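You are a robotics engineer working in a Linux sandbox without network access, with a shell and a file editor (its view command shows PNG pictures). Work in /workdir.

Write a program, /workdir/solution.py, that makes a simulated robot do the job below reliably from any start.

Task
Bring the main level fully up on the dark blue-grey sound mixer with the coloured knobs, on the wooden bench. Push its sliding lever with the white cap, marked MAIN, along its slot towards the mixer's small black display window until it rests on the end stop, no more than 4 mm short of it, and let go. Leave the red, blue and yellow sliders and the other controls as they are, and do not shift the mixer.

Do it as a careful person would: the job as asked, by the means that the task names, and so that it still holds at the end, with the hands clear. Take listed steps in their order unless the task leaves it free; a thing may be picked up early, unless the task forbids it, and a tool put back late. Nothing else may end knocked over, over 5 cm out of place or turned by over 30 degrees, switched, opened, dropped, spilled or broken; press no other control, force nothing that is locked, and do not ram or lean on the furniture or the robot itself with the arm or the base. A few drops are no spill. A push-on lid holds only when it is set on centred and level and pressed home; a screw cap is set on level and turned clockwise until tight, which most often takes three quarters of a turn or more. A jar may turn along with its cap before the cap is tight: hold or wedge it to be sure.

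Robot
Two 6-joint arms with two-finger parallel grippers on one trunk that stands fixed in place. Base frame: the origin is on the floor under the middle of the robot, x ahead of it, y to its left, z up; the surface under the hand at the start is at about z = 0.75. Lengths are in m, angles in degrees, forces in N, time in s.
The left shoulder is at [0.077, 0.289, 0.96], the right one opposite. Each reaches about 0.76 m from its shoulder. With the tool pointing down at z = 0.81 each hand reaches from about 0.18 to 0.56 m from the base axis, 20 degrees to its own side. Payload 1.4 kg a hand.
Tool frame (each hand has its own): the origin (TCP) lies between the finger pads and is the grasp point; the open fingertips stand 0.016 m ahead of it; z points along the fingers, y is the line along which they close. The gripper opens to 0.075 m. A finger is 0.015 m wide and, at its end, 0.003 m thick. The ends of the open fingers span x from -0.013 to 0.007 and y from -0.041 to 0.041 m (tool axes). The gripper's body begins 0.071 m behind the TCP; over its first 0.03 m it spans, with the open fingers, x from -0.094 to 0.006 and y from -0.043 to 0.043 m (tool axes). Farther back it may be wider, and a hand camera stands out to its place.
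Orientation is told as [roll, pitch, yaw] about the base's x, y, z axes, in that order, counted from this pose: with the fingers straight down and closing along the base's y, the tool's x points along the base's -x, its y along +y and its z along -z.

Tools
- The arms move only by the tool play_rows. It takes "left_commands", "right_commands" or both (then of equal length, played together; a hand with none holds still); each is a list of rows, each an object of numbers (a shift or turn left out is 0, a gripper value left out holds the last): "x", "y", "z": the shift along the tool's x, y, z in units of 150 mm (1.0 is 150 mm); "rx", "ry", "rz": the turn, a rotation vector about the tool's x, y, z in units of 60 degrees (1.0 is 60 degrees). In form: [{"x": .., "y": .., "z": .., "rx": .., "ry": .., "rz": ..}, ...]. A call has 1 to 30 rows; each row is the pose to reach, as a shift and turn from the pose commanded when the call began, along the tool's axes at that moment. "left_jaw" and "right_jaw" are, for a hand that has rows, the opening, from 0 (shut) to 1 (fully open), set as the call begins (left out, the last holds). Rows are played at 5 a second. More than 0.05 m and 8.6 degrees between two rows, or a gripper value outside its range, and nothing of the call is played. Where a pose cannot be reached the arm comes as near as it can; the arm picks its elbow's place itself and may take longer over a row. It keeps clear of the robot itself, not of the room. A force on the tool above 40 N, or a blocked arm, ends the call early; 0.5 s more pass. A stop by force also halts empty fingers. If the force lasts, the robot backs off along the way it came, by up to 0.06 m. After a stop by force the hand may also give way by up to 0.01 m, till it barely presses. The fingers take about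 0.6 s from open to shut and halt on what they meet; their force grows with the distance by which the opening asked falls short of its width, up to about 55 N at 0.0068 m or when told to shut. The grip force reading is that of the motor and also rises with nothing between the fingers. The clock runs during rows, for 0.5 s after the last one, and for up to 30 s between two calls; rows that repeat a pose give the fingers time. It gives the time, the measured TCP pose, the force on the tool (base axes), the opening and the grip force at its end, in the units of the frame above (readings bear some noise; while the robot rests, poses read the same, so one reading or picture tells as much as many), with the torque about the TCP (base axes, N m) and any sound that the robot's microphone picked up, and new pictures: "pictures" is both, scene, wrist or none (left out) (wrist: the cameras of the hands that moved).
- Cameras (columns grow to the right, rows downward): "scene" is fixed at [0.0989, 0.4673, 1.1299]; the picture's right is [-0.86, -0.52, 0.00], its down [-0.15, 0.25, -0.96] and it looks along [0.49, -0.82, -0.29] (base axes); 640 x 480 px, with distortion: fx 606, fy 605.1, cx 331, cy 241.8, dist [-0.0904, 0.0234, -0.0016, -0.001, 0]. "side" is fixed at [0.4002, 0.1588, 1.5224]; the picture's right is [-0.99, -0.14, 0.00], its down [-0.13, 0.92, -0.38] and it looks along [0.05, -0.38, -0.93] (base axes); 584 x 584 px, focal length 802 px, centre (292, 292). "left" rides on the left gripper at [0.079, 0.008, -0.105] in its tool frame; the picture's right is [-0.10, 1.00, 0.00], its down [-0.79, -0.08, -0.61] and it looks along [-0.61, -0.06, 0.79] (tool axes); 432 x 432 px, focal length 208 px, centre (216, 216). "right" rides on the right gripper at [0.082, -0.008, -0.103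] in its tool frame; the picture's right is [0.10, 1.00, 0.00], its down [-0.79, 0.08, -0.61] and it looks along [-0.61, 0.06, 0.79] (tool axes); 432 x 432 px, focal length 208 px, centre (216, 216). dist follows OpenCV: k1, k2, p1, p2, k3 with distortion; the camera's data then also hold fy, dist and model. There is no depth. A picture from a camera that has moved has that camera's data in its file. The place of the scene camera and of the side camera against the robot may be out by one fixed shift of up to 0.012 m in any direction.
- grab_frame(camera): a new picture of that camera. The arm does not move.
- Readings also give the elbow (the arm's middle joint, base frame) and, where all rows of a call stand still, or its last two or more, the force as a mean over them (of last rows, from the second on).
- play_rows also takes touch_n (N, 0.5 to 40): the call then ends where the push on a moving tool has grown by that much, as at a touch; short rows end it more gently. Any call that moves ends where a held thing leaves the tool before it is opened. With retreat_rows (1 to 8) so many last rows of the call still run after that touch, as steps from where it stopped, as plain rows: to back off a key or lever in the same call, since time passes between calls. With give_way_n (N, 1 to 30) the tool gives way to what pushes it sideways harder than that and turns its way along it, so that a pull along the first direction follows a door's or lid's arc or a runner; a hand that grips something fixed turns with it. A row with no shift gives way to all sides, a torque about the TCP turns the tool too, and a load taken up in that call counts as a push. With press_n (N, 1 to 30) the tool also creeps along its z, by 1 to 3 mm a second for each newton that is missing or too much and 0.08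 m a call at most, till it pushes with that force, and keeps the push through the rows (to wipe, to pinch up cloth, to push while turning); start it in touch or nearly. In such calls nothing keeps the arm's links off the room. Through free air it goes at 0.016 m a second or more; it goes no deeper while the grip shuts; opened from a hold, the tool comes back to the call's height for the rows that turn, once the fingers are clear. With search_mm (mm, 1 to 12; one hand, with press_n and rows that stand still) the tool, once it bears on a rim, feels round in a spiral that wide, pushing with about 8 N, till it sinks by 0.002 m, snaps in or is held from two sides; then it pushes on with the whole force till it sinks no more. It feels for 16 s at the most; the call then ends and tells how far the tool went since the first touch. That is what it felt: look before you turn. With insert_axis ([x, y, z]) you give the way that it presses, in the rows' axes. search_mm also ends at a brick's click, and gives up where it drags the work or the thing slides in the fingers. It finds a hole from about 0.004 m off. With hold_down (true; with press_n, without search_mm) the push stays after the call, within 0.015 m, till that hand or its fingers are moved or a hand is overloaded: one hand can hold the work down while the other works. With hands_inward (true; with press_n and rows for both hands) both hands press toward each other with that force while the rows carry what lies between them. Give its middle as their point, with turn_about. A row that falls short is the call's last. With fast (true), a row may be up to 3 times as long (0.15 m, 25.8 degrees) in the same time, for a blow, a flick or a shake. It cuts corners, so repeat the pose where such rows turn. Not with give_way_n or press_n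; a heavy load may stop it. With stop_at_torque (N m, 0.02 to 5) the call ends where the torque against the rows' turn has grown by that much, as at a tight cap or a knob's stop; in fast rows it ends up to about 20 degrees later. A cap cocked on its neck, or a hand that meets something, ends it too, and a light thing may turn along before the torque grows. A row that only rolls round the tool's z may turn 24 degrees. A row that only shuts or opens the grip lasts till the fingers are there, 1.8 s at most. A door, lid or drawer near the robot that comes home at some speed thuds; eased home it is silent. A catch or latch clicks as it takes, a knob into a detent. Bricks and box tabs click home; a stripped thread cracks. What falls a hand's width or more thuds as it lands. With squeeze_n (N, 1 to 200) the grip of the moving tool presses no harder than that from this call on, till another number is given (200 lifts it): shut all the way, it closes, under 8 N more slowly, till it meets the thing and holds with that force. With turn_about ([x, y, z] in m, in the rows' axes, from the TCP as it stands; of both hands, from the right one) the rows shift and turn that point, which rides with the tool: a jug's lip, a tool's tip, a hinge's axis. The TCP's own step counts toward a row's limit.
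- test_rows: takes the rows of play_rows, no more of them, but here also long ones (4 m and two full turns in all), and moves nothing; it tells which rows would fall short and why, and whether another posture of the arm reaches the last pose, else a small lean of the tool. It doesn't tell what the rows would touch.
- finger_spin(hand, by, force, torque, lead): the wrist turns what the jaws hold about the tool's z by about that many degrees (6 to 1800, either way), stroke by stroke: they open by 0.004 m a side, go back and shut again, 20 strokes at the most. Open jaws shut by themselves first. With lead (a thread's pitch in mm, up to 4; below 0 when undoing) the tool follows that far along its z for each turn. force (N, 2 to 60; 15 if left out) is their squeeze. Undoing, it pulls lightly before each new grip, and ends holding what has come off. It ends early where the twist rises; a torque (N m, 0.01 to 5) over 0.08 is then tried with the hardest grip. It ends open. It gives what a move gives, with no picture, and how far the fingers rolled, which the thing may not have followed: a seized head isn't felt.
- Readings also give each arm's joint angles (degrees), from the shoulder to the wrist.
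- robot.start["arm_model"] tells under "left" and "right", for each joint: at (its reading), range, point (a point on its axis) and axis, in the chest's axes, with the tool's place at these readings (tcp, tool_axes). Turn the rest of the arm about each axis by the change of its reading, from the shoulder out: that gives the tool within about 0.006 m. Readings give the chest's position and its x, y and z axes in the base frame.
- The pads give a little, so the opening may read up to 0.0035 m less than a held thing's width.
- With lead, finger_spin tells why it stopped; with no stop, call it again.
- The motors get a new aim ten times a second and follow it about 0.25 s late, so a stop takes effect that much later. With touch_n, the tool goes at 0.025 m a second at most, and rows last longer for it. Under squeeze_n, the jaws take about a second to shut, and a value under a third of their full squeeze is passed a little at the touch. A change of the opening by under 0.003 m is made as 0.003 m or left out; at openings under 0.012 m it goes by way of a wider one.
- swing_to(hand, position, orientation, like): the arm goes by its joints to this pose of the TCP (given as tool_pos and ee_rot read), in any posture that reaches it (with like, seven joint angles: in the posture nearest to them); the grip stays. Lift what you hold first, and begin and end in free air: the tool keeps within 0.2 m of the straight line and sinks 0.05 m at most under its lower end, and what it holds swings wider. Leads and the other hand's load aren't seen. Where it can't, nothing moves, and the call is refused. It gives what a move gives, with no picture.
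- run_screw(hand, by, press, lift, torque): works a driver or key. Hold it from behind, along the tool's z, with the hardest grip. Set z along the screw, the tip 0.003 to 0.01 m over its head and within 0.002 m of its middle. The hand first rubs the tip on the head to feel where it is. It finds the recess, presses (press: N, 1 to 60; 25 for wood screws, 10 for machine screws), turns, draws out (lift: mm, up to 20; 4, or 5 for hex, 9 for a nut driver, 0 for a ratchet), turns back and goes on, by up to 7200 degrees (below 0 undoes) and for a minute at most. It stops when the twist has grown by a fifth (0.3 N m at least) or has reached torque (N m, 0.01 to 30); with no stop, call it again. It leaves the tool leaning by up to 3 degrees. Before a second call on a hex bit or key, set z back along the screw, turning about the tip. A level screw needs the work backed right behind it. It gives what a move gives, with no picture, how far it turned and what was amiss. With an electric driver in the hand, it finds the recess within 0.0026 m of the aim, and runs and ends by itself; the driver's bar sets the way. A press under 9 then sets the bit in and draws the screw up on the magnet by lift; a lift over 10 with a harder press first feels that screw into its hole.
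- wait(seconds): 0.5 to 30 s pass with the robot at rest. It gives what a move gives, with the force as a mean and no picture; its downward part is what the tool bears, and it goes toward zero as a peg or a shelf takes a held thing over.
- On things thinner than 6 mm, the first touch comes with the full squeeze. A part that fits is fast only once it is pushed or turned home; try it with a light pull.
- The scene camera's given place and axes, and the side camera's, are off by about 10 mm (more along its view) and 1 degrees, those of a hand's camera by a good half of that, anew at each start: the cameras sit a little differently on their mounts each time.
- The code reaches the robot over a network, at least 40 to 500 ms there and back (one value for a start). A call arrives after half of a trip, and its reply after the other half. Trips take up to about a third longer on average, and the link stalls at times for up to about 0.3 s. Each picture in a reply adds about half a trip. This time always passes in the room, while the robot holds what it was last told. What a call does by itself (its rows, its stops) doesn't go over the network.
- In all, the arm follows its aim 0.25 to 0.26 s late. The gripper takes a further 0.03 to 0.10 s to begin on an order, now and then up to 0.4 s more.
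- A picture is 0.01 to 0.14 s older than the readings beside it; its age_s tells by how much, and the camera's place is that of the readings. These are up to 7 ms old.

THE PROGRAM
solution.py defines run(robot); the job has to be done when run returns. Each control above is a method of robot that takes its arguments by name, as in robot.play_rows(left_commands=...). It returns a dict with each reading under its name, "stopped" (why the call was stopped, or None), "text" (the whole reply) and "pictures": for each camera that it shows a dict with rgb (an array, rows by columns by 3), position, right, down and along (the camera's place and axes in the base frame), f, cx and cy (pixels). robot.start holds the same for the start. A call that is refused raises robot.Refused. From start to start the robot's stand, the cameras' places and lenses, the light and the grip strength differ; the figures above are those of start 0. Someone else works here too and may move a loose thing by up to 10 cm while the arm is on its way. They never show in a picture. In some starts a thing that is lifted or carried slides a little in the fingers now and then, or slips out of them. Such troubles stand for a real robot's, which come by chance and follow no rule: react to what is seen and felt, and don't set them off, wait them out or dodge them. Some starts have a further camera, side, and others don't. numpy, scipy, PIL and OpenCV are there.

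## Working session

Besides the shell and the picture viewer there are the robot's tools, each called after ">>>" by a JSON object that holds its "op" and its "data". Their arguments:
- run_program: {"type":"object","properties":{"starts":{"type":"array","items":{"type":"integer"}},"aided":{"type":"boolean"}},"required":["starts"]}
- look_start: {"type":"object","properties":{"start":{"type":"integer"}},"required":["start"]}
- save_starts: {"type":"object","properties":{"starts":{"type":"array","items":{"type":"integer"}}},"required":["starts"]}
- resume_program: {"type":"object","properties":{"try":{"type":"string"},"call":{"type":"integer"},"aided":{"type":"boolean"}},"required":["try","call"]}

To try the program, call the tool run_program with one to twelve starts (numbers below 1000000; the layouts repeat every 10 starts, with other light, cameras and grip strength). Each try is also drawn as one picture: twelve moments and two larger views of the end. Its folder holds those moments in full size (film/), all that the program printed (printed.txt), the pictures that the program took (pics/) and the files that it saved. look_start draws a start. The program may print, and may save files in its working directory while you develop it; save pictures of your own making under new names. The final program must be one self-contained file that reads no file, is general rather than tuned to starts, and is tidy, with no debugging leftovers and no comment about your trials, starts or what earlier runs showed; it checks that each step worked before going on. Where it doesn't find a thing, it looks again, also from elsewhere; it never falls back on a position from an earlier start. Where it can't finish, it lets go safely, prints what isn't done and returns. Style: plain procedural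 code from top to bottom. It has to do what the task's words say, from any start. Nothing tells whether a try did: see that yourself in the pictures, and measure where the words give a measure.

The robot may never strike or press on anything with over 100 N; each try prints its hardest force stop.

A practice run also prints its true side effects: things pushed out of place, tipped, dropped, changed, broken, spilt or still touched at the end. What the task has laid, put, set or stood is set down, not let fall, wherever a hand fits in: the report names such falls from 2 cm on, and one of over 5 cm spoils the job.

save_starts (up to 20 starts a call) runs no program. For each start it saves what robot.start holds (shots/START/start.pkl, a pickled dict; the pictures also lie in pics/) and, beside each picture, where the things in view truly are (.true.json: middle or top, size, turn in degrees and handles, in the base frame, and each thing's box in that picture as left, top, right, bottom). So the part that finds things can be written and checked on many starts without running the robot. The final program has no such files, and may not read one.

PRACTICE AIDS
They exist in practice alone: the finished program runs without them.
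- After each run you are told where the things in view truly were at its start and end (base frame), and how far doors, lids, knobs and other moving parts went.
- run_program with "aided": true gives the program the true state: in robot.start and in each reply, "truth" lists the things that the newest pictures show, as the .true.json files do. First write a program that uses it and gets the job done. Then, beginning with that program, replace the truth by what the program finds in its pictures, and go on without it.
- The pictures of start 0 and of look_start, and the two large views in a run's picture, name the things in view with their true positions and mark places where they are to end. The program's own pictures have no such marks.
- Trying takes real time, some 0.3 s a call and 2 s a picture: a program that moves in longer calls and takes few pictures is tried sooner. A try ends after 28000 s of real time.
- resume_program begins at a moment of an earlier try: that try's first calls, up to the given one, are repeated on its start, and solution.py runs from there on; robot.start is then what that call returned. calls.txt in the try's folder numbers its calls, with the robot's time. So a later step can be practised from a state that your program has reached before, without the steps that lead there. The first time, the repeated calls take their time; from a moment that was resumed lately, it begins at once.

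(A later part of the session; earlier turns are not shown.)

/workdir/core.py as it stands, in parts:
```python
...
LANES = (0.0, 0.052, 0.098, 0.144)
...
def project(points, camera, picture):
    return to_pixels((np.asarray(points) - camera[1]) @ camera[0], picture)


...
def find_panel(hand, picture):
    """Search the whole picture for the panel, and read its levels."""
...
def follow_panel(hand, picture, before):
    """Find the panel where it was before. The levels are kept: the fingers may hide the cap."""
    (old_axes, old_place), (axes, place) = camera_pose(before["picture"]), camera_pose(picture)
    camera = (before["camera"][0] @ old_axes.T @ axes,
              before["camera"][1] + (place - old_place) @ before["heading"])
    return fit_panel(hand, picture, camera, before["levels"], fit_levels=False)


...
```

>>> {"op": "run_program", "data": {"starts": [13,14,15]}}

```text
start 13: the program ran to its end; ended at 120 s after 67 calls; force stops 0; side effects: none; picture: runs/009_start13/film.png
truly, at the start (base frame, m): main fader middle [0.517, -0.022, 0.802], slid to 0.0 (shut 0.0, open 0.06); mic fader middle [0.517, 0.122, 0.802], slid to 0.0 (shut 0.0, open 0.06); aux fader middle [0.517, 0.076, 0.802], slid to 0.0 (shut 0.0, open 0.06); tape rewind key middle [0.513, -0.123, 0.802], slid to -0.0 (shut 0.0, open 0.004); tape fader middle [0.517, 0.03, 0.802], slid to 0.0 (shut 0.0, open 0.06); tape play key middle [0.513, -0.165, 0.802], slid to -0.0 (shut 0.0, open 0.004); tape volume knob middle [0.485, -0.217, 0.779], turned to 135.0 degrees (shut 0.0, open 270.0); tape stop key middle [0.513, -0.207, 0.802], slid to -0.0 (shut 0.0, open 0.004); headphone plug middle [0.52, 0.255, 0.793], turned -90.0 degrees; headphone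 amplifier middle [0.52, 0.262, 0.768], turned -90.0 degrees; tape player lid middle [0.588, -0.165, 0.801], turned to -0.0 degrees (shut 0.0, open 90.0); mic mute key middle [0.607, 0.122, 0.797], slid to -0.0 (shut 0.0, open 0.002); aux mute key middle [0.607, 0.076, 0.797], slid to -0.0 (shut 0.0, open 0.002); tape mute key middle [0.607, 0.03, 0.797], slid to -0.0 (shut 0.0, open 0.002); burn key middle [0.575, 0.232, 0.78], slid to -0.0 (shut 0.0, open 0.002); low c piano key middle [0.538, -0.316, 0.78], turned to -0.0 degrees (shut 0.0, open 4.0)
truly, at the end (base frame, m): main fader middle [0.577, -0.022, 0.802], slid to 0.06 (shut 0.0, open 0.06); tape volume knob middle [0.485, -0.217, 0.779], turned to 135.0 degrees (shut 0.0, open 270.0); tape stop key middle [0.513, -0.207, 0.802], slid to -0.0 (shut 0.0, open 0.004); headphone plug middle [0.52, 0.255, 0.793], turned -90.0 degrees; tape play key middle [0.513, -0.165, 0.802], slid to -0.0 (shut 0.0, open 0.004); headphone amplifier middle [0.52, 0.262, 0.768], turned -90.0 degrees; tape rewind key middle [0.513, -0.123, 0.802], slid to -0.0 (shut 0.0, open 0.004); mic fader middle [0.517, 0.122, 0.802], slid to 0.0 (shut 0.0, open 0.06); low c piano key middle [0.538, -0.316, 0.78], turned to -0.0 degrees (shut 0.0, open 4.0); low d piano key middle [0.532, -0.339, 0.78], turned to -0.0 degrees (shut 0.0, open 4.0); aux fader middle [0.517, 0.076, 0.802], slid to 0.0 (shut 0.0, open 0.06); low e piano key middle [0.538, -0.363, 0.78], turned to -0.0 degrees (shut 0.0, open 4.0); low f piano key middle [0.538, -0.381, 0.78], turned to -0.0 degrees (shut 0.0, open 4.0); lid release key middle [0.572, 0.282, 0.781], slid to -0.0 (shut 0.0, open 0.002); burn key middle [0.575, 0.232, 0.78], slid to -0.0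 (shut 0.0, open 0.002); low c sharp piano key middle [0.566, -0.328, 0.786], turned to -0.0 degrees (shut 0.0, open 4.0)
truly, parts that move: main fader slides from 0 (shut) to 60 (open) mm: 0 at the start, 0 to 60 on the way, 60 at the end; mic fader slides from 0 (shut) to 60 (open) mm: 0 at the start, 0 to 0 on the way, 0 at the end; aux fader slides from 0 (shut) to 60 (open) mm: 0 at the start, 0 to 0 on the way, 0 at the end; tape rewind key slides from 0 (shut) to 4 (open) mm: -0 at the start, -0 to -0 on the way, -0 at the end; tape fader slides from 0 (shut) to 60 (open) mm: 0 at the start, 0 to 0 on the way, 0 at the end; tape play key slides from 0 (shut) to 4 (open) mm: -0 at the start, -0 to -0 on the way, -0 at the end; tape volume knob turns from 0 (shut) to 270 (open) degrees: 135 at the start, 135 to 135 on the way, 135 at the end; tape stop key slides from 0 (shut) to 4 (open) mm: -0 at the start, -0 to -0 on the way, -0 at the end
0 right tip [-112.2  -32.2  167.5] q 0.91 rd-aim [-2.9 -3.   0.5] F [-3.1, -2.9, -0.9]
Levels in mm: [-0.1 -0.4 -1.1 -1.1]
1 right tip [-95.1   5.8  64.6] q 0.89 rd-aim [1.1 0.7 6. ] F [0.8, -0.5, 2.5]
2 right tip [-77.    2.5  32. ] q 0.86 rd-aim [0.7 1.2 5.8] F [-0.3, -0.1, 1.4]
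3 right tip [-60.   -1.5  14.3] q 0.82 rd-aim [-2.7 -0.6  2.5] F [-3.0, -2.3, 1.0]
4 right tip [-34.9   3.    9.5] q 0.78 rd-aim [-1.   1.3  3.5] F [-6.3, -4.8, 1.5]
5 right tip [-23.1   0.6   4.9] q 0.77 rd-aim [-1.3  1.8  3.3] F [-4.2, -2.8, 1.0]
6 right tip [-13.6   0.6   3.4] q 0.77 rd-aim [-3.8  1.8  2.2] F [-5.0, -2.2, 0.0]
7 right tip [-1.2  0.6  5.2] q 0.77 rd-aim [-3.2  2.1  2.7] F [-5.4, -2.7, 0.3]
Setback: injected
8 right tip [-112.1  -32.2  166.2] q 0.90 rd-aim [-2.8 -2.5  0.4] F [-2.6, -2.5, -2.2]
Levels in mm: [22.1 -0.7 -0.6 -0.3]
9 right tip [-74.7   4.1  64.9] q 0.88 rd-aim [-0.5 -0.6  5. ] F [-2.9, -4.1, 0.7]
10 right tip [-57.5   2.4  28.8] q 0.83 rd-aim [-3.5 -0.9  1.9] F [-3.1, -3.4, 1.5]
11 right tip [-33.    0.6  18.3] q 0.81 rd-aim [-3.4 -1.   3. ] F [-3.7, -2.1, 0.0]
12 right tip [-13.8   2.8  10.3] q 0.79 rd-aim [-2.   0.9  4.3] F [-2.1, -0.3, 0.9]
13 right tip [-0.9  1.   5.3] q 0.76 rd-aim [-1.   1.6  4.2] F [-5.4, -3.0, 0.5]
14 right tip [8.4 0.2 3.6] q 0.78 rd-aim [-3.4  1.5  3.1] F [-6.1, -3.4, 0.6]
Setback: injected
15 left tip [-100.9  -30.6  160.8] q 0.91 rd-aim [0.8 0.8 4.1] F [-0.7, 2.2, -0.1]
Levels in mm: [32.2 -0.7 -0.9 -0.7]
16 left tip [-67.7  -4.6  62.1] q 0.87 rd-aim [ 0.5 -0.6  5.7] F [-3.5, 2.9, 0.9]
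17 left tip [-45.8   1.   28.9] q 0.83 rd-aim [-2.1  1.2  2.7] F [-5.0, 4.1, 0.3]
18 left tip [-21.   -3.5  19. ] q 0.81 rd-aim [ 0.5 -1.2  5.1] F [-5.8, 4.5, 0.4]
19 left tip [-5.3 -0.3  8.5] q 0.80 rd-aim [ 0.4 -1.   4.8] F [-7.0, 5.2, 0.2]
20 left tip [ 6.7 -0.9  5.7] q 0.80 rd-aim [ 0.5 -1.1  5.5] F [-6.0, 4.8, -0.3]
21 left tip [14.8 -0.8  2.6] q 0.80 rd-aim [-2.7 -1.4  2.9] F [-11.6, 8.0, -0.4]
22 left tip [27.  -1.4  6.1] q 0.79 rd-aim [-2.3 -2.1  4.3] F [-7.0, 6.3, -0.2]
23 left tip [35.3  0.3  4.3] q 0.78 rd-aim [-2.9 -1.9  3.8] F [-7.8, 5.9, -0.6]
24 left tip [36.2  0.3  3. ] q 0.77 rd-aim [-5.  -2.   2.3] F [-10.2, 5.1, -0.2]
25 left tip [-102.5  -30.1  144.9] q 0.89 rd-aim [ -0.6   1.4 -10.7] F [2.5, -1.4, -3.1]
Levels in mm: [60.  -1.2 -1.1 -0.4]
Done: MAIN stands at 60.0 of 60 mm.

start 14: the program ran to its end; ended at 119 s after 67 calls; force stops 0; side effects: none; picture: runs/009_start14/film.png
truly, at the start (base frame, m): main fader middle [0.467, 0.028, 0.802], slid to 0.0 (shut 0.0, open 0.06); mic fader middle [0.467, 0.172, 0.802], slid to 0.0 (shut 0.0, open 0.06); aux fader middle [0.467, 0.126, 0.802], slid to 0.0 (shut 0.0, open 0.06); headphone plug middle [0.47, 0.305, 0.793], turned -90.0 degrees; headphone amplifier middle [0.47, 0.312, 0.768], turned -90.0 degrees; tape fader middle [0.467, 0.08, 0.802], slid to 0.0 (shut 0.0, open 0.06); burn key middle [0.525, 0.282, 0.78], slid to -0.0 (shut 0.0, open 0.002); mic mute key middle [0.557, 0.172, 0.797], slid to -0.0 (shut 0.0, open 0.002); tape play key middle [0.463, -0.115, 0.802], slid to -0.0 (shut 0.0, open 0.004); tape rewind key middle [0.463, -0.073, 0.802], slid to -0.0 (shut 0.0, open 0.004); tape stop key middle [0.463, -0.157, 0.802], slid to -0.0 (shut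 0.0, open 0.004); tape volume knob middle [0.435, -0.167, 0.779], turned to 135.0 degrees (shut 0.0, open 270.0); headphone cord middle [0.562, 0.241, 0.777]; lid release key middle [0.522, 0.332, 0.781], slid to -0.0 (shut 0.0, open 0.002); aux mute key middle [0.557, 0.126, 0.797], slid to -0.0 (shut 0.0, open 0.002); mic gain knob middle [0.601, 0.172, 0.804], turned to 135.0 degrees (shut 0.0, open 270.0)
truly, at the end (base frame, m): main fader middle [0.527, 0.028, 0.802], slid to 0.06 (shut 0.0, open 0.06); tape volume knob middle [0.435, -0.167, 0.779], turned to 135.0 degrees (shut 0.0, open 270.0); mic fader middle [0.467, 0.172, 0.802], slid to 0.0 (shut 0.0, open 0.06); headphone plug middle [0.47, 0.305, 0.793], turned -90.0 degrees; tape stop key middle [0.463, -0.157, 0.802], slid to -0.0 (shut 0.0, open 0.004); headphone amplifier middle [0.47, 0.312, 0.768], turned -90.0 degrees; aux fader middle [0.467, 0.126, 0.802], slid to 0.0 (shut 0.0, open 0.06); low d piano key middle [0.482, -0.289, 0.78], turned to -0.0 degrees (shut 0.0, open 4.0); tape play key middle [0.463, -0.115, 0.802], slid to -0.0 (shut 0.0, open 0.004); low c piano key middle [0.488, -0.266, 0.78], turned to -0.0 degrees (shut 0.0, open 4.0); low e piano key middle [0.488, -0.313, 0.78], turned to -0.0 degrees (shut 0.0, open 4.0); low f piano key middle [0.488, -0.331, 0.78], turned to -0.0 degrees (shut 0.0, open 4.0); low g piano key middle [0.482, -0.355, 0.78], turned to -0.0 degrees (shut 0.0, open 4.0); tape fader middle [0.467, 0.08, 0.802], slid to 0.0 (shut 0.0, open 0.06); tape rewind key middle [0.463, -0.073, 0.802], slid to -0.0 (shut 0.0, open 0.004); low c sharp piano key middle [0.516, -0.278, 0.786], turned to -0.0 degrees (shut 0.0, open 4.0)
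truly, parts that move: main fader slides from 0 (shut) to 60 (open) mm: 0 at the start, 0 to 60 on the way, 60 at the end; mic fader slides from 0 (shut) to 60 (open) mm: 0 at the start, 0 to 0 on the way, 0 at the end; aux fader slides from 0 (shut) to 60 (open) mm: 0 at the start, 0 to 0 on the way, 0 at the end; tape fader slides from 0 (shut) to 60 (open) mm: 0 at the start, 0 to 0 on the way, 0 at the end; burn key slides from 0 (shut) to 2 (open) mm: -0 at the start, -0 to -0 on the way, -0 at the end; mic mute key slides from 0 (shut) to 2 (open) mm: -0 at the start, -0 to -0 on the way, -0 at the end; tape play key slides from 0 (shut) to 4 (open) mm: -0 at the start, -0 to -0 on the way, -0 at the end; tape rewind key slides from 0 (shut) to 4 (open) mm: -0 at the start, -0 to -0 on the way, -0 at the end
0 right tip [-59.5 -93.5 159.6] q 0.82 rd-aim [-2.9 -3.6 -0.1] F [-2.8, -2.8, -1.1]
Levels in mm: [-0.2 -1.5 -1.3 -0.9]
1 right tip [-96.4   0.8  58.9] q 0.85 rd-aim [-2.9 -2.3  1.1] F [-2.0, -3.9, -0.7]
2 right tip [-75.4   3.4  32.2] q 0.77 rd-aim [-1.  -0.6  1. ] F [-1.9, -1.3, 1.2]
3 right tip [-55.8  -0.6  17.4] q 0.71 rd-aim [-1.  -0.7  1.2] F [-2.5, -3.7, 0.9]
4 right tip [-37.8   0.2   9.4] q 0.69 rd-aim [-1.1 -0.3  2. ] F [-4.1, -2.8, 0.9]
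5 right tip [-26.4   0.3   4.5] q 0.67 rd-aim [-2.1 -0.   1.6] F [-4.3, -3.5, 0.3]
6 right tip [-16.4   1.7   5.6] q 0.69 rd-aim [-3.7  1.3  2.4] F [-5.2, -5.1, 0.5]
7 right tip [-5.8 -1.4  5.4] q 0.70 rd-aim [-4.9  0.3  2.6] F [-4.1, -3.5, 0.2]
Setback: injected
8 right tip [-57.9 -92.  160.3] q 0.84 rd-aim [-0.9 -2.5  0.6] F [-3.3, -4.8, -1.0]
Levels in mm: [18.4 -1.2 -0.9 -0.9]
9 right tip [-78.6  -0.9  61.3] q 0.83 rd-aim [-1.6 -2.7  4.1] F [-3.0, -4.6, -0.7]
10 right tip [-59.    3.1  32. ] q 0.78 rd-aim [-2.1 -0.8  3.6] F [-5.1, -7.0, -0.1]
11 right tip [-36.8  -1.1  16.2] q 0.72 rd-aim [-2.1 -1.7  2.9] F [-4.1, -3.3, 1.3]
12 right tip [-19.6   1.6   9.1] q 0.72 rd-aim [-2.8  0.2  3.1] F [-3.0, -4.1, 0.3]
13 right tip [-5.5  1.   5.8] q 0.70 rd-aim [-0.6  1.   4.1] F [-4.9, -3.6, 0.4]
14 right tip [3.2 0.7 3.6] q 0.72 rd-aim [-3.3  1.8  2.9] F [-4.4, -3.3, 1.1]
Setback: injected
15 left tip [-51.9 -75.9 153.8] q 0.85 rd-aim [0.8 0.1 2.8] F [1.8, -0.7, 1.1]
Levels in mm: [26.7 -2.3 -1.4 -0.7]
16 left tip [-69.7   1.1  53.4] q 0.81 rd-aim [ 0.2  0.7 -3.8] F [2.6, -4.7, -0.4]
17 left tip [-51.7  -0.4  37.7] q 0.78 rd-aim [-2.3  1.8  1.1] F [-3.2, 2.1, 0.4]
18 left tip [-28.2  -2.6  17.2] q 0.74 rd-aim [-2.   1.   1.8] F [-3.3, 2.6, 0.8]
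19 left tip [-10.5   0.2   8.6] q 0.72 rd-aim [-1.5  2.   1.3] F [-5.7, 4.8, 1.1]
20 left tip [ 2.5 -2.9  8. ] q 0.74 rd-aim [-0.6  0.4  4.4] F [-3.7, 2.9, 0.5]
21 left tip [12.8 -1.5  3.2] q 0.73 rd-aim [-2.   0.2  2.8] F [-5.5, 3.5, 0.3]
22 left tip [23.6  0.3  4.7] q 0.74 rd-aim [-2.8  1.1  2.3] F [-6.3, 3.6, 0.1]
23 left tip [36.1 -3.4  4.6] q 0.72 rd-aim [-2.5 -1.4  2.2] F [-5.3, 3.1, 0.6]
24 left tip [36.3 -2.3  4.3] q 0.72 rd-aim [-5.9 -1.5  1.4] F [-5.9, 3.4, 1.0]
25 left tip [-53.2 -75.7 156.5] q 0.85 rd-aim [-0.6  0.3  5.3] F [-3.7, 5.6, -2.2]
Levels in mm: [59.8 -2.2 -1.3 -0.5]
Done: MAIN stands at 59.8 of 60 mm.

start 15: the program ran to its end; ended at 127 s after 67 calls; force stops 0; side effects: none; picture: runs/009_start15/film.png
truly, at the start (base frame, m): main fader middle [0.467, -0.022, 0.802], slid to 0.0 (shut 0.0, open 0.06); mic fader middle [0.467, 0.122, 0.802], slid to 0.0 (shut 0.0, open 0.06); aux fader middle [0.467, 0.076, 0.802], slid to 0.0 (shut 0.0, open 0.06); headphone plug middle [0.47, 0.255, 0.793], turned -90.0 degrees; tape stop key middle [0.463, -0.207, 0.802], slid to -0.0 (shut 0.0, open 0.004); tape fader middle [0.467, 0.03, 0.802], slid to 0.0 (shut 0.0, open 0.06); tape play key middle [0.463, -0.165, 0.802], slid to -0.0 (shut 0.0, open 0.004); tape volume knob middle [0.435, -0.217, 0.779], turned to 135.0 degrees (shut 0.0, open 270.0); tape rewind key middle [0.463, -0.123, 0.802], slid to -0.0 (shut 0.0, open 0.004); headphone amplifier middle [0.47, 0.262, 0.768], turned -90.0 degrees; mic mute key middle [0.557, 0.122, 0.797], slid to -0.0 (shut 0.0, open 0.002); burn key middle [0.525, 0.232, 0.78], slid to -0.0 (shut 0.0, open 0.002); aux mute key middle [0.557, 0.076, 0.797], slid to -0.0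 (shut 0.0, open 0.002); headphone cord middle [0.562, 0.191, 0.777]; lid release key middle [0.522, 0.282, 0.781], slid to -0.0 (shut 0.0, open 0.002); tape player lid middle [0.538, -0.165, 0.801], turned to -0.0 degrees (shut 0.0, open 90.0)
truly, at the end (base frame, m): main fader middle [0.527, -0.022, 0.802], slid to 0.06 (shut 0.0, open 0.06); tape volume knob middle [0.435, -0.217, 0.779], turned to 135.0 degrees (shut 0.0, open 270.0); tape stop key middle [0.463, -0.207, 0.802], slid to -0.0 (shut 0.0, open 0.004); headphone plug middle [0.47, 0.255, 0.793], turned -90.0 degrees; tape play key middle [0.463, -0.165, 0.802], slid to -0.0 (shut 0.0, open 0.004); headphone amplifier middle [0.47, 0.262, 0.768], turned -90.0 degrees; tape rewind key middle [0.463, -0.123, 0.802], slid to -0.0 (shut 0.0, open 0.004); mic fader middle [0.467, 0.122, 0.802], slid to 0.0 (shut 0.0, open 0.06); low c piano key middle [0.488, -0.316, 0.78], turned to -0.0 degrees (shut 0.0, open 4.0); low d piano key middle [0.482, -0.339, 0.78], turned to -0.0 degrees (shut 0.0, open 4.0); aux fader middle [0.467, 0.076, 0.802], slid to 0.0 (shut 0.0, open 0.06); low e piano key middle [0.488, -0.363, 0.78], turned to -0.0 degrees (shut 0.0, open 4.0); lid release key middle [0.522, 0.282, 0.781], slid to -0.0 (shut 0.0, open 0.002); burn key middle [0.525, 0.232, 0.78], slid to -0.0 (shut 0.0, open 0.002); low c sharp piano key middle [0.516, -0.328, 0.786], turned to -0.0 degrees (shut 0.0, open 4.0); low f piano key middle [0.488, -0.381, 0.78], turned to -0.0 degrees (shut 0.0, open 4.0)
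truly, parts that move: main fader slides from 0 (shut) to 60 (open) mm: 0 at the start, 0 to 60 on the way, 60 at the end; mic fader slides from 0 (shut) to 60 (open) mm: 0 at the start, 0 to 0 on the way, 0 at the end; aux fader slides from 0 (shut) to 60 (open) mm: 0 at the start, 0 to 0 on the way, 0 at the end; tape stop key slides from 0 (shut) to 4 (open) mm: -0 at the start, -0 to -0 on the way, -0 at the end; tape fader slides from 0 (shut) to 60 (open) mm: 0 at the start, 0 to 0 on the way, 0 at the end; tape play key slides from 0 (shut) to 4 (open) mm: -0 at the start, -0 to -0 on the way, -0 at the end; tape volume knob turns from 0 (shut) to 270 (open) degrees: 135 at the start, 135 to 135 on the way, 135 at the end; tape rewind key slides from 0 (shut) to 4 (open) mm: -0 at the start, -0 to -0 on the way, -0 at the end
0 right tip [-59.5 -43.7 157.4] q 0.89 rd-aim [-3.2 -2.8 -0.8] F [-3.7, -3.6, -1.8]
Levels in mm: [-0.1 -0.9 -1.5 -0.8]
1 right tip [-90.5   5.1  65.6] q 0.90 rd-aim [1.2 1.6 5.7] F [0.4, -0.8, 1.4]
2 right tip [-77.2   2.8  33.9] q 0.85 rd-aim [1.3 3.6 6.6] F [-0.9, 0.0, 1.7]
3 right tip [-60.6  -6.5  12.4] q 0.76 rd-aim [-3.  -0.8  1.6] F [-3.1, -2.3, 1.0]
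4 right tip [-33.6  -0.2  10.8] q 0.78 rd-aim [0.  0.  3.6] F [-7.7, -5.1, -0.2]
5 right tip [-22.5  -0.5   5.5] q 0.75 rd-aim [-0.7 -0.2  3.5] F [-5.2, -4.2, -0.4]
6 right tip [-13.7  -0.5   2.6] q 0.76 rd-aim [-3.7 -0.2  1.2] F [-4.5, -3.1, 0.1]
7 right tip [-1.8  0.6  5.9] q 0.76 rd-aim [-3.6  1.   1.9] F [-4.7, -3.9, 0.4]
Setback: injected
8 right tip [-59.3 -42.9 158.6] q 0.89 rd-aim [-3.1 -1.9  0.2] F [-3.4, -3.1, -1.1]
Levels in mm: [21.8 -2.1 -2.  -0.7]
9 right tip [-68.8   2.3  64.7] q 0.87 rd-aim [1.2 0.9 5.8] F [1.2, 0.0, 1.4]
10 right tip [-55.3   2.1  33.7] q 0.84 rd-aim [1.1 2.3 7.3] F [-0.7, -0.1, 0.9]
11 right tip [-37.3  -4.6  13.2] q 0.76 rd-aim [-2.1 -0.8  2.9] F [-3.8, -3.0, 0.9]
12 right tip [-13.5   1.    9.1] q 0.78 rd-aim [-0.4  1.4  2.9] F [-4.1, -3.1, 0.3]
13 right tip [-1.5 -1.7  5.5] q 0.76 rd-aim [-0.5 -0.   3.6] F [-4.6, -4.3, 0.5]
14 right tip [ 6.8 -0.2  3.8] q 0.76 rd-aim [-3.6  0.2  2.4] F [-5.0, -2.7, 1.2]
Setback: injected
15 left tip [-51.1 -25.5 154.9] q 0.88 rd-aim [0.7 0.7 2. ] F [-4.7, 6.7, -3.7]
Levels in mm: [31.  -1.1 -1.6 -1.3]
16 left tip [-72.7  -1.9  51.3] q 0.83 rd-aim [-2.4 -1.  -6.3] F [3.6, -5.8, 0.3]
17 left tip [-44.4   0.8  41.5] q 0.82 rd-aim [-2.4  0.6  2.3] F [-3.9, 3.8, 0.6]
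18 left tip [-25.7   0.1  17.1] q 0.78 rd-aim [-3.5  0.8  2.7] F [-4.7, 4.5, 0.5]
19 left tip [-3.9 -2.3 10.6] q 0.77 rd-aim [-1.  -1.3  4.4] F [-4.6, 3.9, 0.1]
20 left tip [7.7 0.2 5.3] q 0.77 rd-aim [-1.2 -0.9  3.8] F [-5.4, 3.7, -0.3]
21 left tip [16.7 -0.9  4.8] q 0.76 rd-aim [-3.7 -1.4  3.8] F [-5.6, 4.4, 0.3]
22 left tip [29.1 -0.5  4.4] q 0.76 rd-aim [-3.2 -2.1  3.1] F [-5.9, 4.3, 0.1]
23 left tip [35.8  0.6  4.7] q 0.75 rd-aim [-3.9 -1.3  3. ] F [-6.2, 4.2, 1.3]
24 left tip [36.1 -0.3  4. ] q 0.74 rd-aim [-7.1 -1.5  2. ] F [-7.4, 4.5, 0.0]
25 left tip [-51.1 -25.1 145.3] q 0.88 rd-aim [ 1.2  0.4 -6.8] F [-0.2, 0.7, -2.4]
Levels in mm: [60.  -1.3 -1.5 -0.8]
Done: MAIN stands at 60.0 of 60 mm.
```

View /workdir/view/a.png

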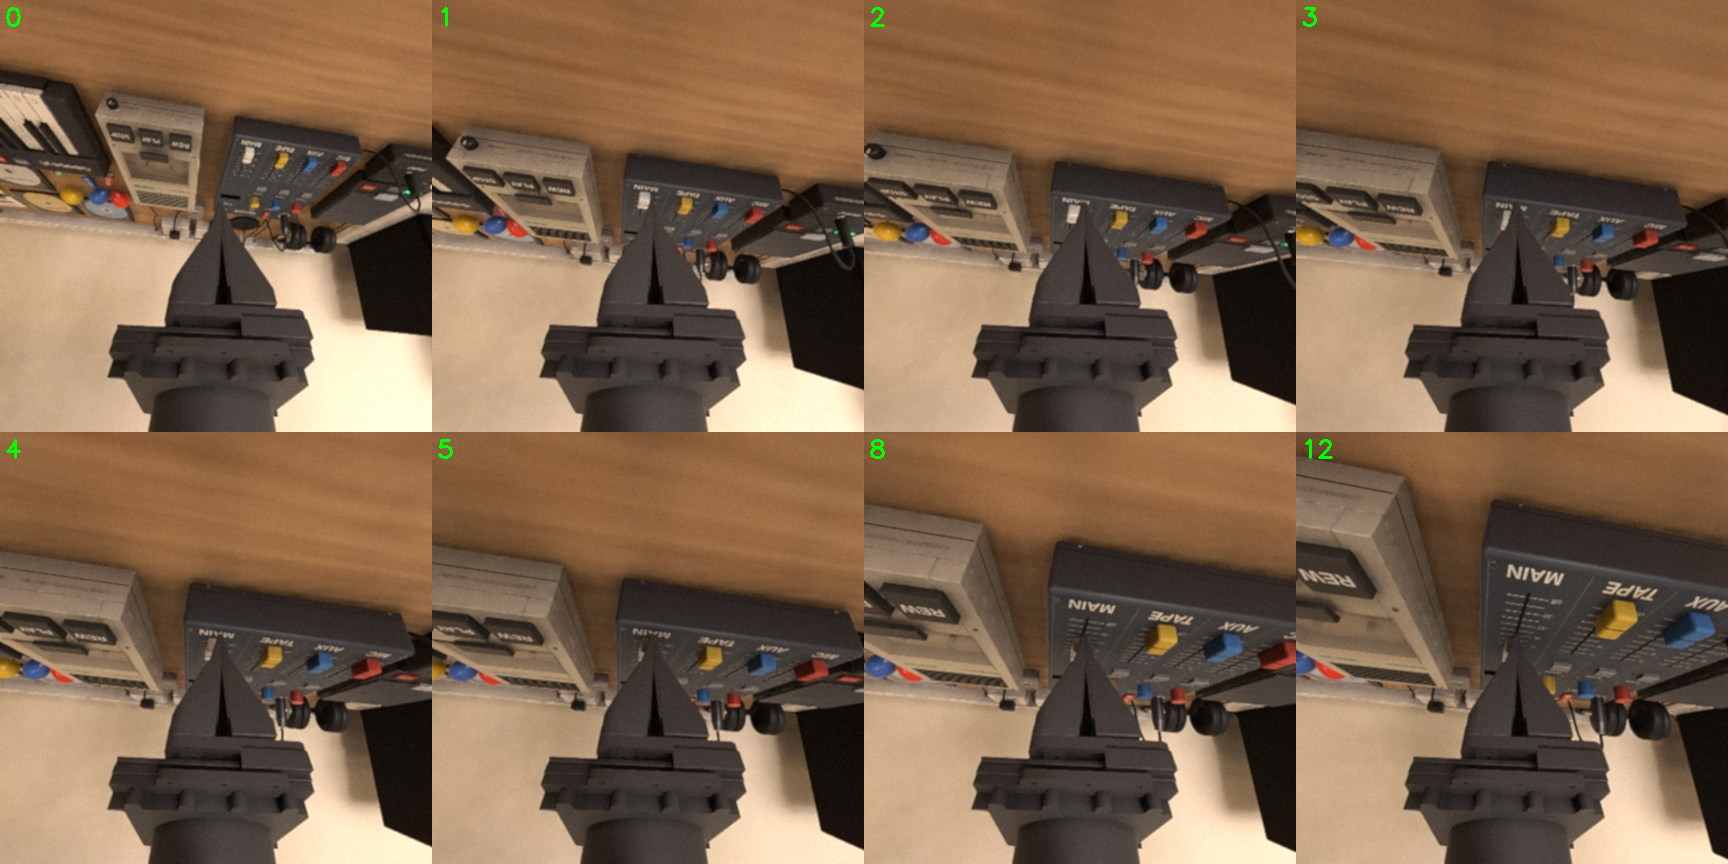

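>>> {"op": "save_starts", "data": {"starts": [100,101,102,103,104,105,106,107,108,109,110,111,112,113,114,115,116,117,118,119]}}

```text
shots/100: start.pkl, pics/000_scene.true.json, pics/000_right.true.json, pics/000_left.true.json, pics/000_side.true.json
shots/101: start.pkl, pics/000_scene.true.json, pics/000_right.true.json, pics/000_left.true.json, pics/000_side.true.json
shots/102: start.pkl, pics/000_scene.true.json, pics/000_right.true.json, pics/000_left.true.json, pics/000_side.true.json
shots/103: start.pkl, pics/000_scene.true.json, pics/000_right.true.json, pics/000_left.true.json, pics/000_side.true.json
shots/104: start.pkl, pics/000_scene.true.json, pics/000_right.true.json, pics/000_left.true.json, pics/000_side.true.json
shots/105: start.pkl, pics/000_scene.true.json, pics/000_right.true.json, pics/000_left.true.json, pics/000_side.true.json
shots/106: start.pkl, pics/000_scene.true.json, pics/000_right.true.json, pics/000_left.true.json, pics/000_side.true.json
shots/107: start.pkl, pics/000_scene.true.json, pics/000_right.true.json, pics/000_left.true.json, pics/000_side.true.json
shots/108: start.pkl, pics/000_scene.true.json, pics/000_right.true.json, pics/000_left.true.json, pics/000_side.true.json
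shots/109: start.pkl, pics/000_scene.true.json, pics/000_right.true.json, pics/000_left.true.json, pics/000_side.true.json
shots/110: start.pkl, pics/000_scene.true.json, pics/000_right.true.json, pics/000_left.true.json, pics/000_side.true.json
shots/111: start.pkl, pics/000_scene.true.json, pics/000_right.true.json, pics/000_left.true.json, pics/000_side.true.json
shots/112: start.pkl, pics/000_scene.true.json, pics/000_right.true.json, pics/000_left.true.json, pics/000_side.true.json
shots/113: start.pkl, pics/000_scene.true.json, pics/000_right.true.json, pics/000_left.true.json, pics/000_side.true.json
shots/114: start.pkl, pics/000_scene.true.json, pics/000_right.true.json, pics/000_left.true.json, pics/000_side.true.json
shots/115: start.pkl, pics/000_scene.true.json, pics/000_right.true.json, pics/000_left.true.json, pics/000_side.true.json
shots/116: start.pkl, pics/000_scene.true.json, pics/000_right.true.json, pics/000_left.true.json, pics/000_side.true.json
shots/117: start.pkl, pics/000_scene.true.json, pics/000_right.true.json, pics/000_left.true.json, pics/000_side.true.json
shots/118: start.pkl, pics/000_scene.true.json, pics/000_right.true.json, pics/000_left.true.json, pics/000_side.true.json
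shots/119: start.pkl, pics/000_scene.true.json, pics/000_right.true.json, pics/000_left.true.json, pics/000_side.true.json
```

>>> {"op": "save_starts", "data": {"starts": [120,121,122,123,124,125,126,127,128,129,130,131,132,133,134,135,136,137,138,139]}}

```text
shots/120: start.pkl, pics/000_scene.true.json, pics/000_right.true.json, pics/000_left.true.json, pics/000_side.true.json
shots/121: start.pkl, pics/000_scene.true.json, pics/000_right.true.json, pics/000_left.true.json, pics/000_side.true.json
shots/122: start.pkl, pics/000_scene.true.json, pics/000_right.true.json, pics/000_left.true.json, pics/000_side.true.json
shots/123: start.pkl, pics/000_scene.true.json, pics/000_right.true.json, pics/000_left.true.json, pics/000_side.true.json
shots/124: start.pkl, pics/000_scene.true.json, pics/000_right.true.json, pics/000_left.true.json, pics/000_side.true.json
shots/125: start.pkl, pics/000_scene.true.json, pics/000_right.true.json, pics/000_left.true.json, pics/000_side.true.json
shots/126: start.pkl, pics/000_scene.true.json, pics/000_right.true.json, pics/000_left.true.json, pics/000_side.true.json
shots/127: start.pkl, pics/000_scene.true.json, pics/000_right.true.json, pics/000_left.true.json, pics/000_side.true.json
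shots/128: start.pkl, pics/000_scene.true.json, pics/000_right.true.json, pics/000_left.true.json, pics/000_side.true.json
shots/129: start.pkl, pics/000_scene.true.json, pics/000_right.true.json, pics/000_left.true.json, pics/000_side.true.json
shots/130: start.pkl, pics/000_scene.true.json, pics/000_right.true.json, pics/000_left.true.json, pics/000_side.true.json
shots/131: start.pkl, pics/000_scene.true.json, pics/000_right.true.json, pics/000_left.true.json, pics/000_side.true.json
shots/132: start.pkl, pics/000_scene.true.json, pics/000_right.true.json, pics/000_left.true.json, pics/000_side.true.json
shots/133: start.pkl, pics/000_scene.true.json, pics/000_right.true.json, pics/000_left.true.json, pics/000_side.true.json
shots/134: start.pkl, pics/000_scene.true.json, pics/000_right.true.json, pics/000_left.true.json, pics/000_side.true.json
shots/135: start.pkl, pics/000_scene.true.json, pics/000_right.true.json, pics/000_left.true.json, pics/000_side.true.json
shots/136: start.pkl, pics/000_scene.true.json, pics/000_right.true.json, pics/000_left.true.json, pics/000_side.true.json
shots/137: start.pkl, pics/000_scene.true.json, pics/000_right.true.json, pics/000_left.true.json, pics/000_side.true.json
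shots/138: start.pkl, pics/000_scene.true.json, pics/000_right.true.json, pics/000_left.true.json, pics/000_side.true.json
shots/139: start.pkl, pics/000_scene.true.json, pics/000_right.true.json, pics/000_left.true.json, pics/000_side.true.json
```

```bash
cd /workdir && cat > off5.py <<'E'
import os
os.environ['OMP_NUM_THREADS']='1';os.environ['OPENBLAS_NUM_THREADS']='1'
import pickle,sys,numpy as np,cv2,glob,time
cv2.setNumThreads(1)
from core import *
from multiprocessing import Pool
np.set_printoptions(precision=2,suppress=True,linewidth=200)
def hsv(p,cam,pt):
    px=project(pt,cam,p)-.5
    c=np.float32(cv2.getRectSubPix(p['rgb'],(3,3),px.tolist()).mean(axis=(0,1),keepdims=True)/255)
    return cv2.cvtColor(c,cv2.COLOR_RGB2HSV)[0,0]
def job(a):
    n,side=a
    st=pickle.load(open(f'shots/{n}/start.pkl','rb'));p=st['pictures'][side]
    hand=dict(side=side,tip=np.zeros(3),open_view=np.ones((270,432),bool))
    t=time.time();s=find_panel(hand,p)
    if not s: return n,side,None,st[side+'_tool_pos']
    return n,side,(s['quality'],s['levels'][0]*1000,time.time()-t,*[hsv(p,s['camera'],(0,y,.008)) for y in LANES[1:]]),st[side+'_tool_pos']
ns=sorted(int(os.path.basename(d)) for d in glob.glob('shots/*'))
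with Pool(2) as P: out=P.map(job,[(n,s) for n in ns for s in('right','left')])
pickle.dump(out,open('off5.pkl','wb'))
ok=[o for o in out if o[2]]
print(len(ok),'of',len(out));print('fail',[(o[0],o[1]) for o in out if not o[2]])
A=np.array([np.r_[o[2][:3],o[2][3],o[2][4],o[2][5]] for o in ok]);A[:,9]=(A[:,9]+180)%360-180
print('min',A.min(0));print('max',A.max(0))
T=np.array([o[3] for o in out]);print('start tcp',T.min(0),T.max(0))
E
python off5.py
```

```text
43 of 120
fail [(0, 'right'), (1, 'right'), (2, 'right'), (3, 'right'), (3, 'left'), (4, 'right'), (5, 'right'), (6, 'right'), (7, 'right'), (8, 'right'), (9, 'right'), (9, 'left'), (10, 'right'), (11, 'right'), (12, 'right'), (13, 'right'), (14, 'right'), (14, 'left'), (15, 'right'), (15, 'left'), (16, 'right'), (17, 'right'), (18, 'right'), (19, 'right'), (100, 'right'), (101, 'right'), (101, 'left'), (102, 'right'), (103, 'right'), (103, 'left'), (104, 'right'), (104, 'left'), (105, 'right'), (106, 'right'), (106, 'left'), (107, 'right'), (107, 'left'), (108, 'right'), (109, 'right'), (110, 'right'), (111, 'right'), (112, 'right'), (113, 'right'), (114, 'right'), (115, 'right'), (115, 'left'), (116, 'right'), (117, 'right'), (118, 'right'), (119, 'right'), (120, 'right'), (121, 'right'), (122, 'right'), (123, 'right'), (124, 'right'), (124, 'left'), (125, 'right'), (126, 'right'), (127, 'right'), (128, 'right'), (129, 'right'), (130, 'right'), (131, 'right'), (132, 'right'), (132, 'left'), (133, 'right'), (133, 'left'), (134, 'right'), (134, 'left'), (135, 'right'), (136, 'right'), (136, 'left'), (137, 'right'), (137, 'left'), (138, 'right'), (139, 'right'), (139, 'left')]
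min [  0.61  -3.     1.58  28.8    0.36   0.24 206.56   0.47   0.38   6.44   0.64   0.4 ]
max [  0.94  62.2    2.21  45.8    0.8    0.9  213.35   0.59   0.65   9.79   0.78   0.77]
start tcp [ 0.26 -0.22  0.91] [0.41 0.24 1.02]
```

```bash
cd /workdir && python - <<'E'
import pickle,cv2,numpy as np
out=pickle.load(open('off5.pkl','rb'))
sel=[o for o in out if not o[2] and o[1]=='left']+[o for o in out if not o[2] and o[1]=='right'][::9]
ims=[]
for o in sel[:24]:
    p=pickle.load(open(f'shots/{o[0]}/start.pkl','rb'))['pictures'][o[1]]
    im=p['rgb'][110:330,:,::-1].copy();cv2.putText(im,f'{o[0]} {o[1]}',(5,20),0,0.6,(0,255,0),2);ims.append(im)
cv2.imwrite('view/a.png',np.vstack([np.hstack(ims[i:i+4]) for i in range(0,24,4)]))
np.set_printoptions(precision=2,suppress=True)
print([(o[0],round(o[2][0],2),round(o[2][1],1),o[2][3].round(2).tolist()) for o in out if o[2] and (abs(o[2][1])>1 or o[2][3][0]<37)])
E
```

```text
[(0, np.float64(0.67), np.float64(29.7), [45.22999954223633, 0.7200000286102295, 0.6100000143051147]), (1, np.float64(0.81), np.float64(-3.0), [42.630001068115234, 0.75, 0.6800000071525574]), (2, np.float64(0.8), np.float64(-0.0), [28.799999237060547, 0.36000001430511475, 0.23999999463558197]), (4, np.float64(0.76), np.float64(-3.0), [41.209999084472656, 0.7300000190734863, 0.7200000286102295]), (5, np.float64(0.75), np.float64(-3.0), [42.150001525878906, 0.7699999809265137, 0.5600000023841858]), (6, np.float64(0.94), np.float64(1.3), [43.400001525878906, 0.699999988079071, 0.6800000071525574]), (7, np.float64(0.76), np.float64(48.1), [40.16999816894531, 0.75, 0.800000011920929]), (8, np.float64(0.85), np.float64(-3.0), [39.220001220703125, 0.7699999809265137, 0.6800000071525574]), (12, np.float64(0.75), np.float64(-3.0), [43.470001220703125, 0.75, 0.6000000238418579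]), (13, np.float64(0.76), np.float64(43.4), [43.54999923706055, 0.7300000190734863, 0.8199999928474426]), (16, np.float64(0.74), np.float64(18.9), [42.560001373291016, 0.7099999785423279, 0.6700000166893005]), (17, np.float64(0.76), np.float64(-2.1), [39.900001525878906, 0.7799999713897705, 0.6399999856948853]), (18, np.float64(0.84), np.float64(56.0), [43.209999084472656, 0.7300000190734863, 0.8799999952316284]), (19, np.float64(0.77), np.float64(-3.0), [42.66999816894531, 0.7200000286102295, 0.8700000047683716]), (100, np.float64(0.83), np.float64(56.1), [43.86000061035156, 0.7300000190734863, 0.6499999761581421]), (102, np.float64(0.76), np.float64(24.2), [42.310001373291016, 0.7400000095367432, 0.75]), (105, np.float64(0.77), np.float64(-3.0), [42.56999969482422, 0.7400000095367432, 0.5899999737739563]), (109, np.float64(0.77), np.float64(-3.0), [41.45000076293945, 0.7599999904632568, 0.5799999833106995]), (112, np.float64(0.81), np.float64(-3.0), [42.83000183105469, 0.75, 0.6700000166893005]), (113, np.float64(0.93), np.float64(1.8), [42.369998931884766, 0.7200000286102295, 0.6600000262260437]), (114, np.float64(0.77), np.float64(-3.0), [41.959999084472656, 0.7300000190734863, 0.6800000071525574]), (116, np.float64(0.73), np.float64(5.5), [43.40999984741211, 0.7200000286102295, 0.6499999761581421]), (117, np.float64(0.8), np.float64(-2.7), [44.13999938964844, 0.7300000190734863, 0.8199999928474426]), (118, np.float64(0.65), np.float64(62.2), [44.0099983215332, 0.7200000286102295, 0.8799999952316284]), (119, np.float64(0.78), np.float64(-3.0), [38.689998626708984, 0.7799999713897705, 0.6299999952316284]), (120, np.float64(0.83), np.float64(57.0), [42.4900016784668, 0.7200000286102295, 0.8999999761581421]), (121, np.float64(0.82), np.float64(43.6), [42.040000915527344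, 0.7400000095367432, 0.7099999785423279]), (122, np.float64(0.78), np.float64(6.6), [43.4900016784668, 0.699999988079071, 0.7200000286102295]), (123, np.float64(0.73), np.float64(6.5), [44.869998931884766, 0.6899999976158142, 0.8100000023841858]), (125, np.float64(0.77), np.float64(-1.0), [41.709999084472656, 0.7699999809265137, 0.6399999856948853]), (126, np.float64(0.77), np.float64(38.7), [42.59000015258789, 0.7300000190734863, 0.7799999713897705]), (127, np.float64(0.87), np.float64(-3.0), [42.91999816894531, 0.75, 0.7599999904632568]), (128, np.float64(0.92), np.float64(1.5), [42.36000061035156, 0.7300000190734863, 0.6499999761581421]), (129, np.float64(0.79), np.float64(-3.0), [43.4900016784668, 0.7200000286102295, 0.7400000095367432]), (130, np.float64(0.73), np.float64(51.4), [41.11000061035156, 0.7400000095367432, 0.7599999904632568]), (135, np.float64(0.61), np.float64(-3.0), [38.5099983215332, 0.5400000214576721, 0.4300000071525574]), (138, np.float64(0.79), np.float64(-3.0), [45.79999923706055, 0.7300000190734863, 0.6800000071525574])]
```

View /workdir/view/a.png

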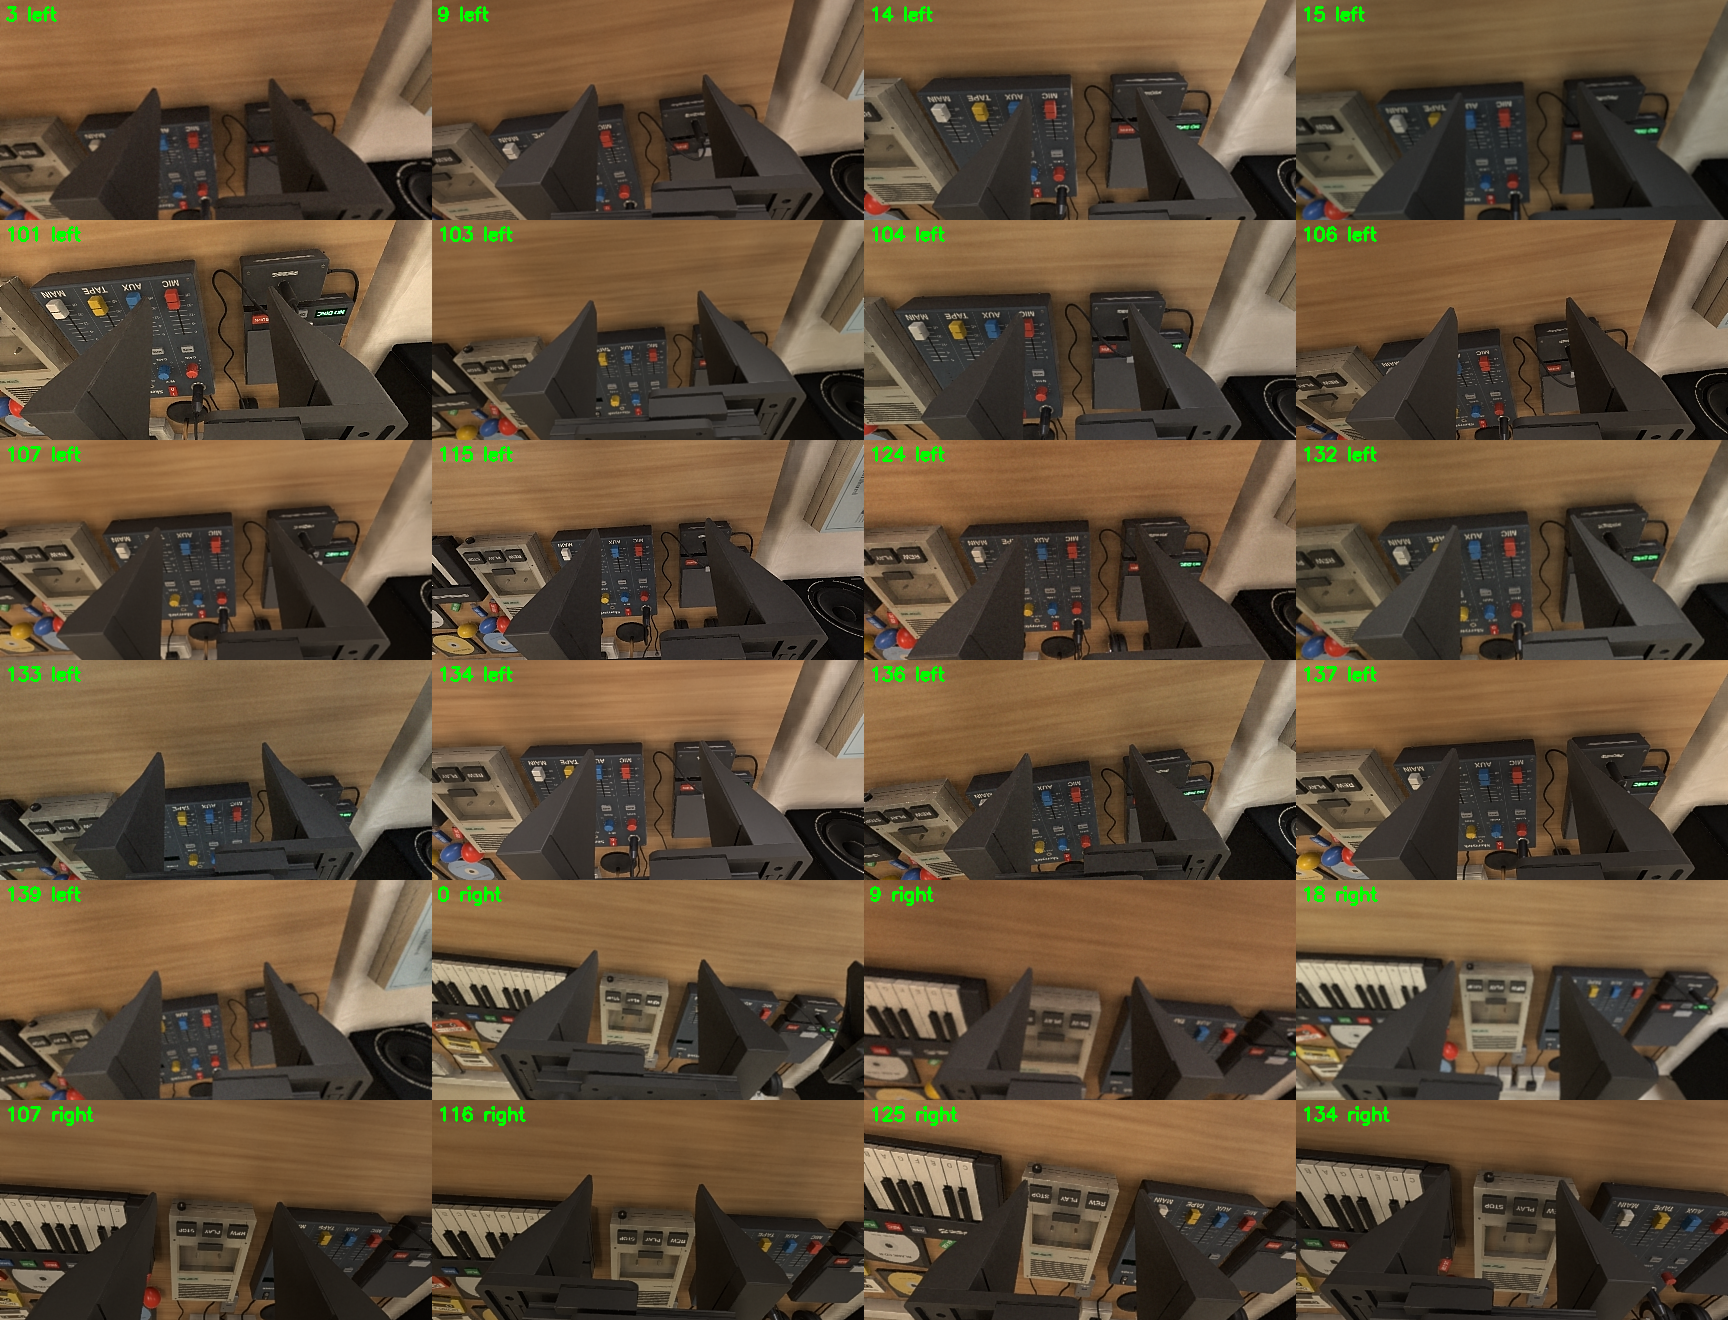

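```bash
cd /workdir && cat > off6.py <<'E'
import os
os.environ['OMP_NUM_THREADS']='1';os.environ['OPENBLAS_NUM_THREADS']='1'
import pickle,sys,numpy as np,cv2,glob,time
cv2.setNumThreads(1)
from core import *
from multiprocessing import Pool
np.set_printoptions(precision=2,suppress=True,linewidth=200)
R=[dict(r,f=f) for f in sorted(glob.glob('runs/00[89]_*/log.pkl')) for r in pickle.load(open(f,'rb')) if r['seen']]
A=[r for r in R if not r['before']];B=[r for r in R if r['before']]
def job(k):
    rng=np.random.default_rng(k);S=A if k%2 else B;r=S[rng.integers(len(S))];h=r['hand'];p=dict(r['pictures'][h['side']])
    gain=rng.uniform(.65,1.25)*np.exp(rng.uniform(-.08,.08,3));bl=rng.uniform(.01,.9);no=rng.uniform(0,5)
    im=cv2.GaussianBlur(p['rgb'].astype(np.float32),(0,0),bl)*gain+rng.normal(size=(432,432,3))*no
    p['rgb']=np.clip(im,0,255).astype(np.uint8)
    s=follow_panel(h,p,r['before']) if r['before'] else find_panel(h,p)
    if not s: return k,None,r['f'],gain,round(bl,2),round(no,1)
    return k,(s['quality'],np.linalg.norm(s['tip']-r['seen']['tip'])*1000,abs(s['levels'][0]-r['seen']['levels'][0])*1000,np.abs(s['levels']-r['seen']['levels'])[1:].max()*1000)
with Pool(2) as P: out=P.map(job,range(300))
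for par,n in((1,'lookout'),(0,'close')):
    o=[x for x in out if x[0]%2==par];a=np.array([x[1] for x in o if x[1]]);print(n,len(a),'of',len(o),'min',a.min(0),'p95',np.percentile(a,95,axis=0),'max',a.max(0))
    for x in o:
        if not x[1]:print('  ',x)
E
time python off6.py
```

```text
lookout 146 of 150 min [0.55 0.01 0.   0.01] p95 [0.9  0.53 0.24 0.44] max [ 0.91 41.61 18.68 18.51]
   (79, None, 'runs/008_start11/log.pkl', array([0.74, 0.64, 0.65]), 0.12, 2.4)
   (119, None, 'runs/008_start9/log.pkl', array([1.15, 1.03, 1.13]), 0.03, 2.8)
   (249, None, 'runs/009_start14/log.pkl', array([1.33, 1.15, 1.31]), 0.82, 0.1)
   (261, None, 'runs/008_start9/log.pkl', array([1.05, 0.94, 1.03]), 0.69, 1.7)
close 150 of 150 min [0.63 0.   0.   0.  ] p95 [0.87 0.18 0.   0.  ] max [0.9  0.48 0.   0.  ]
real	4m49.564s
user	8m56.315s
sys	0m22.989s
```

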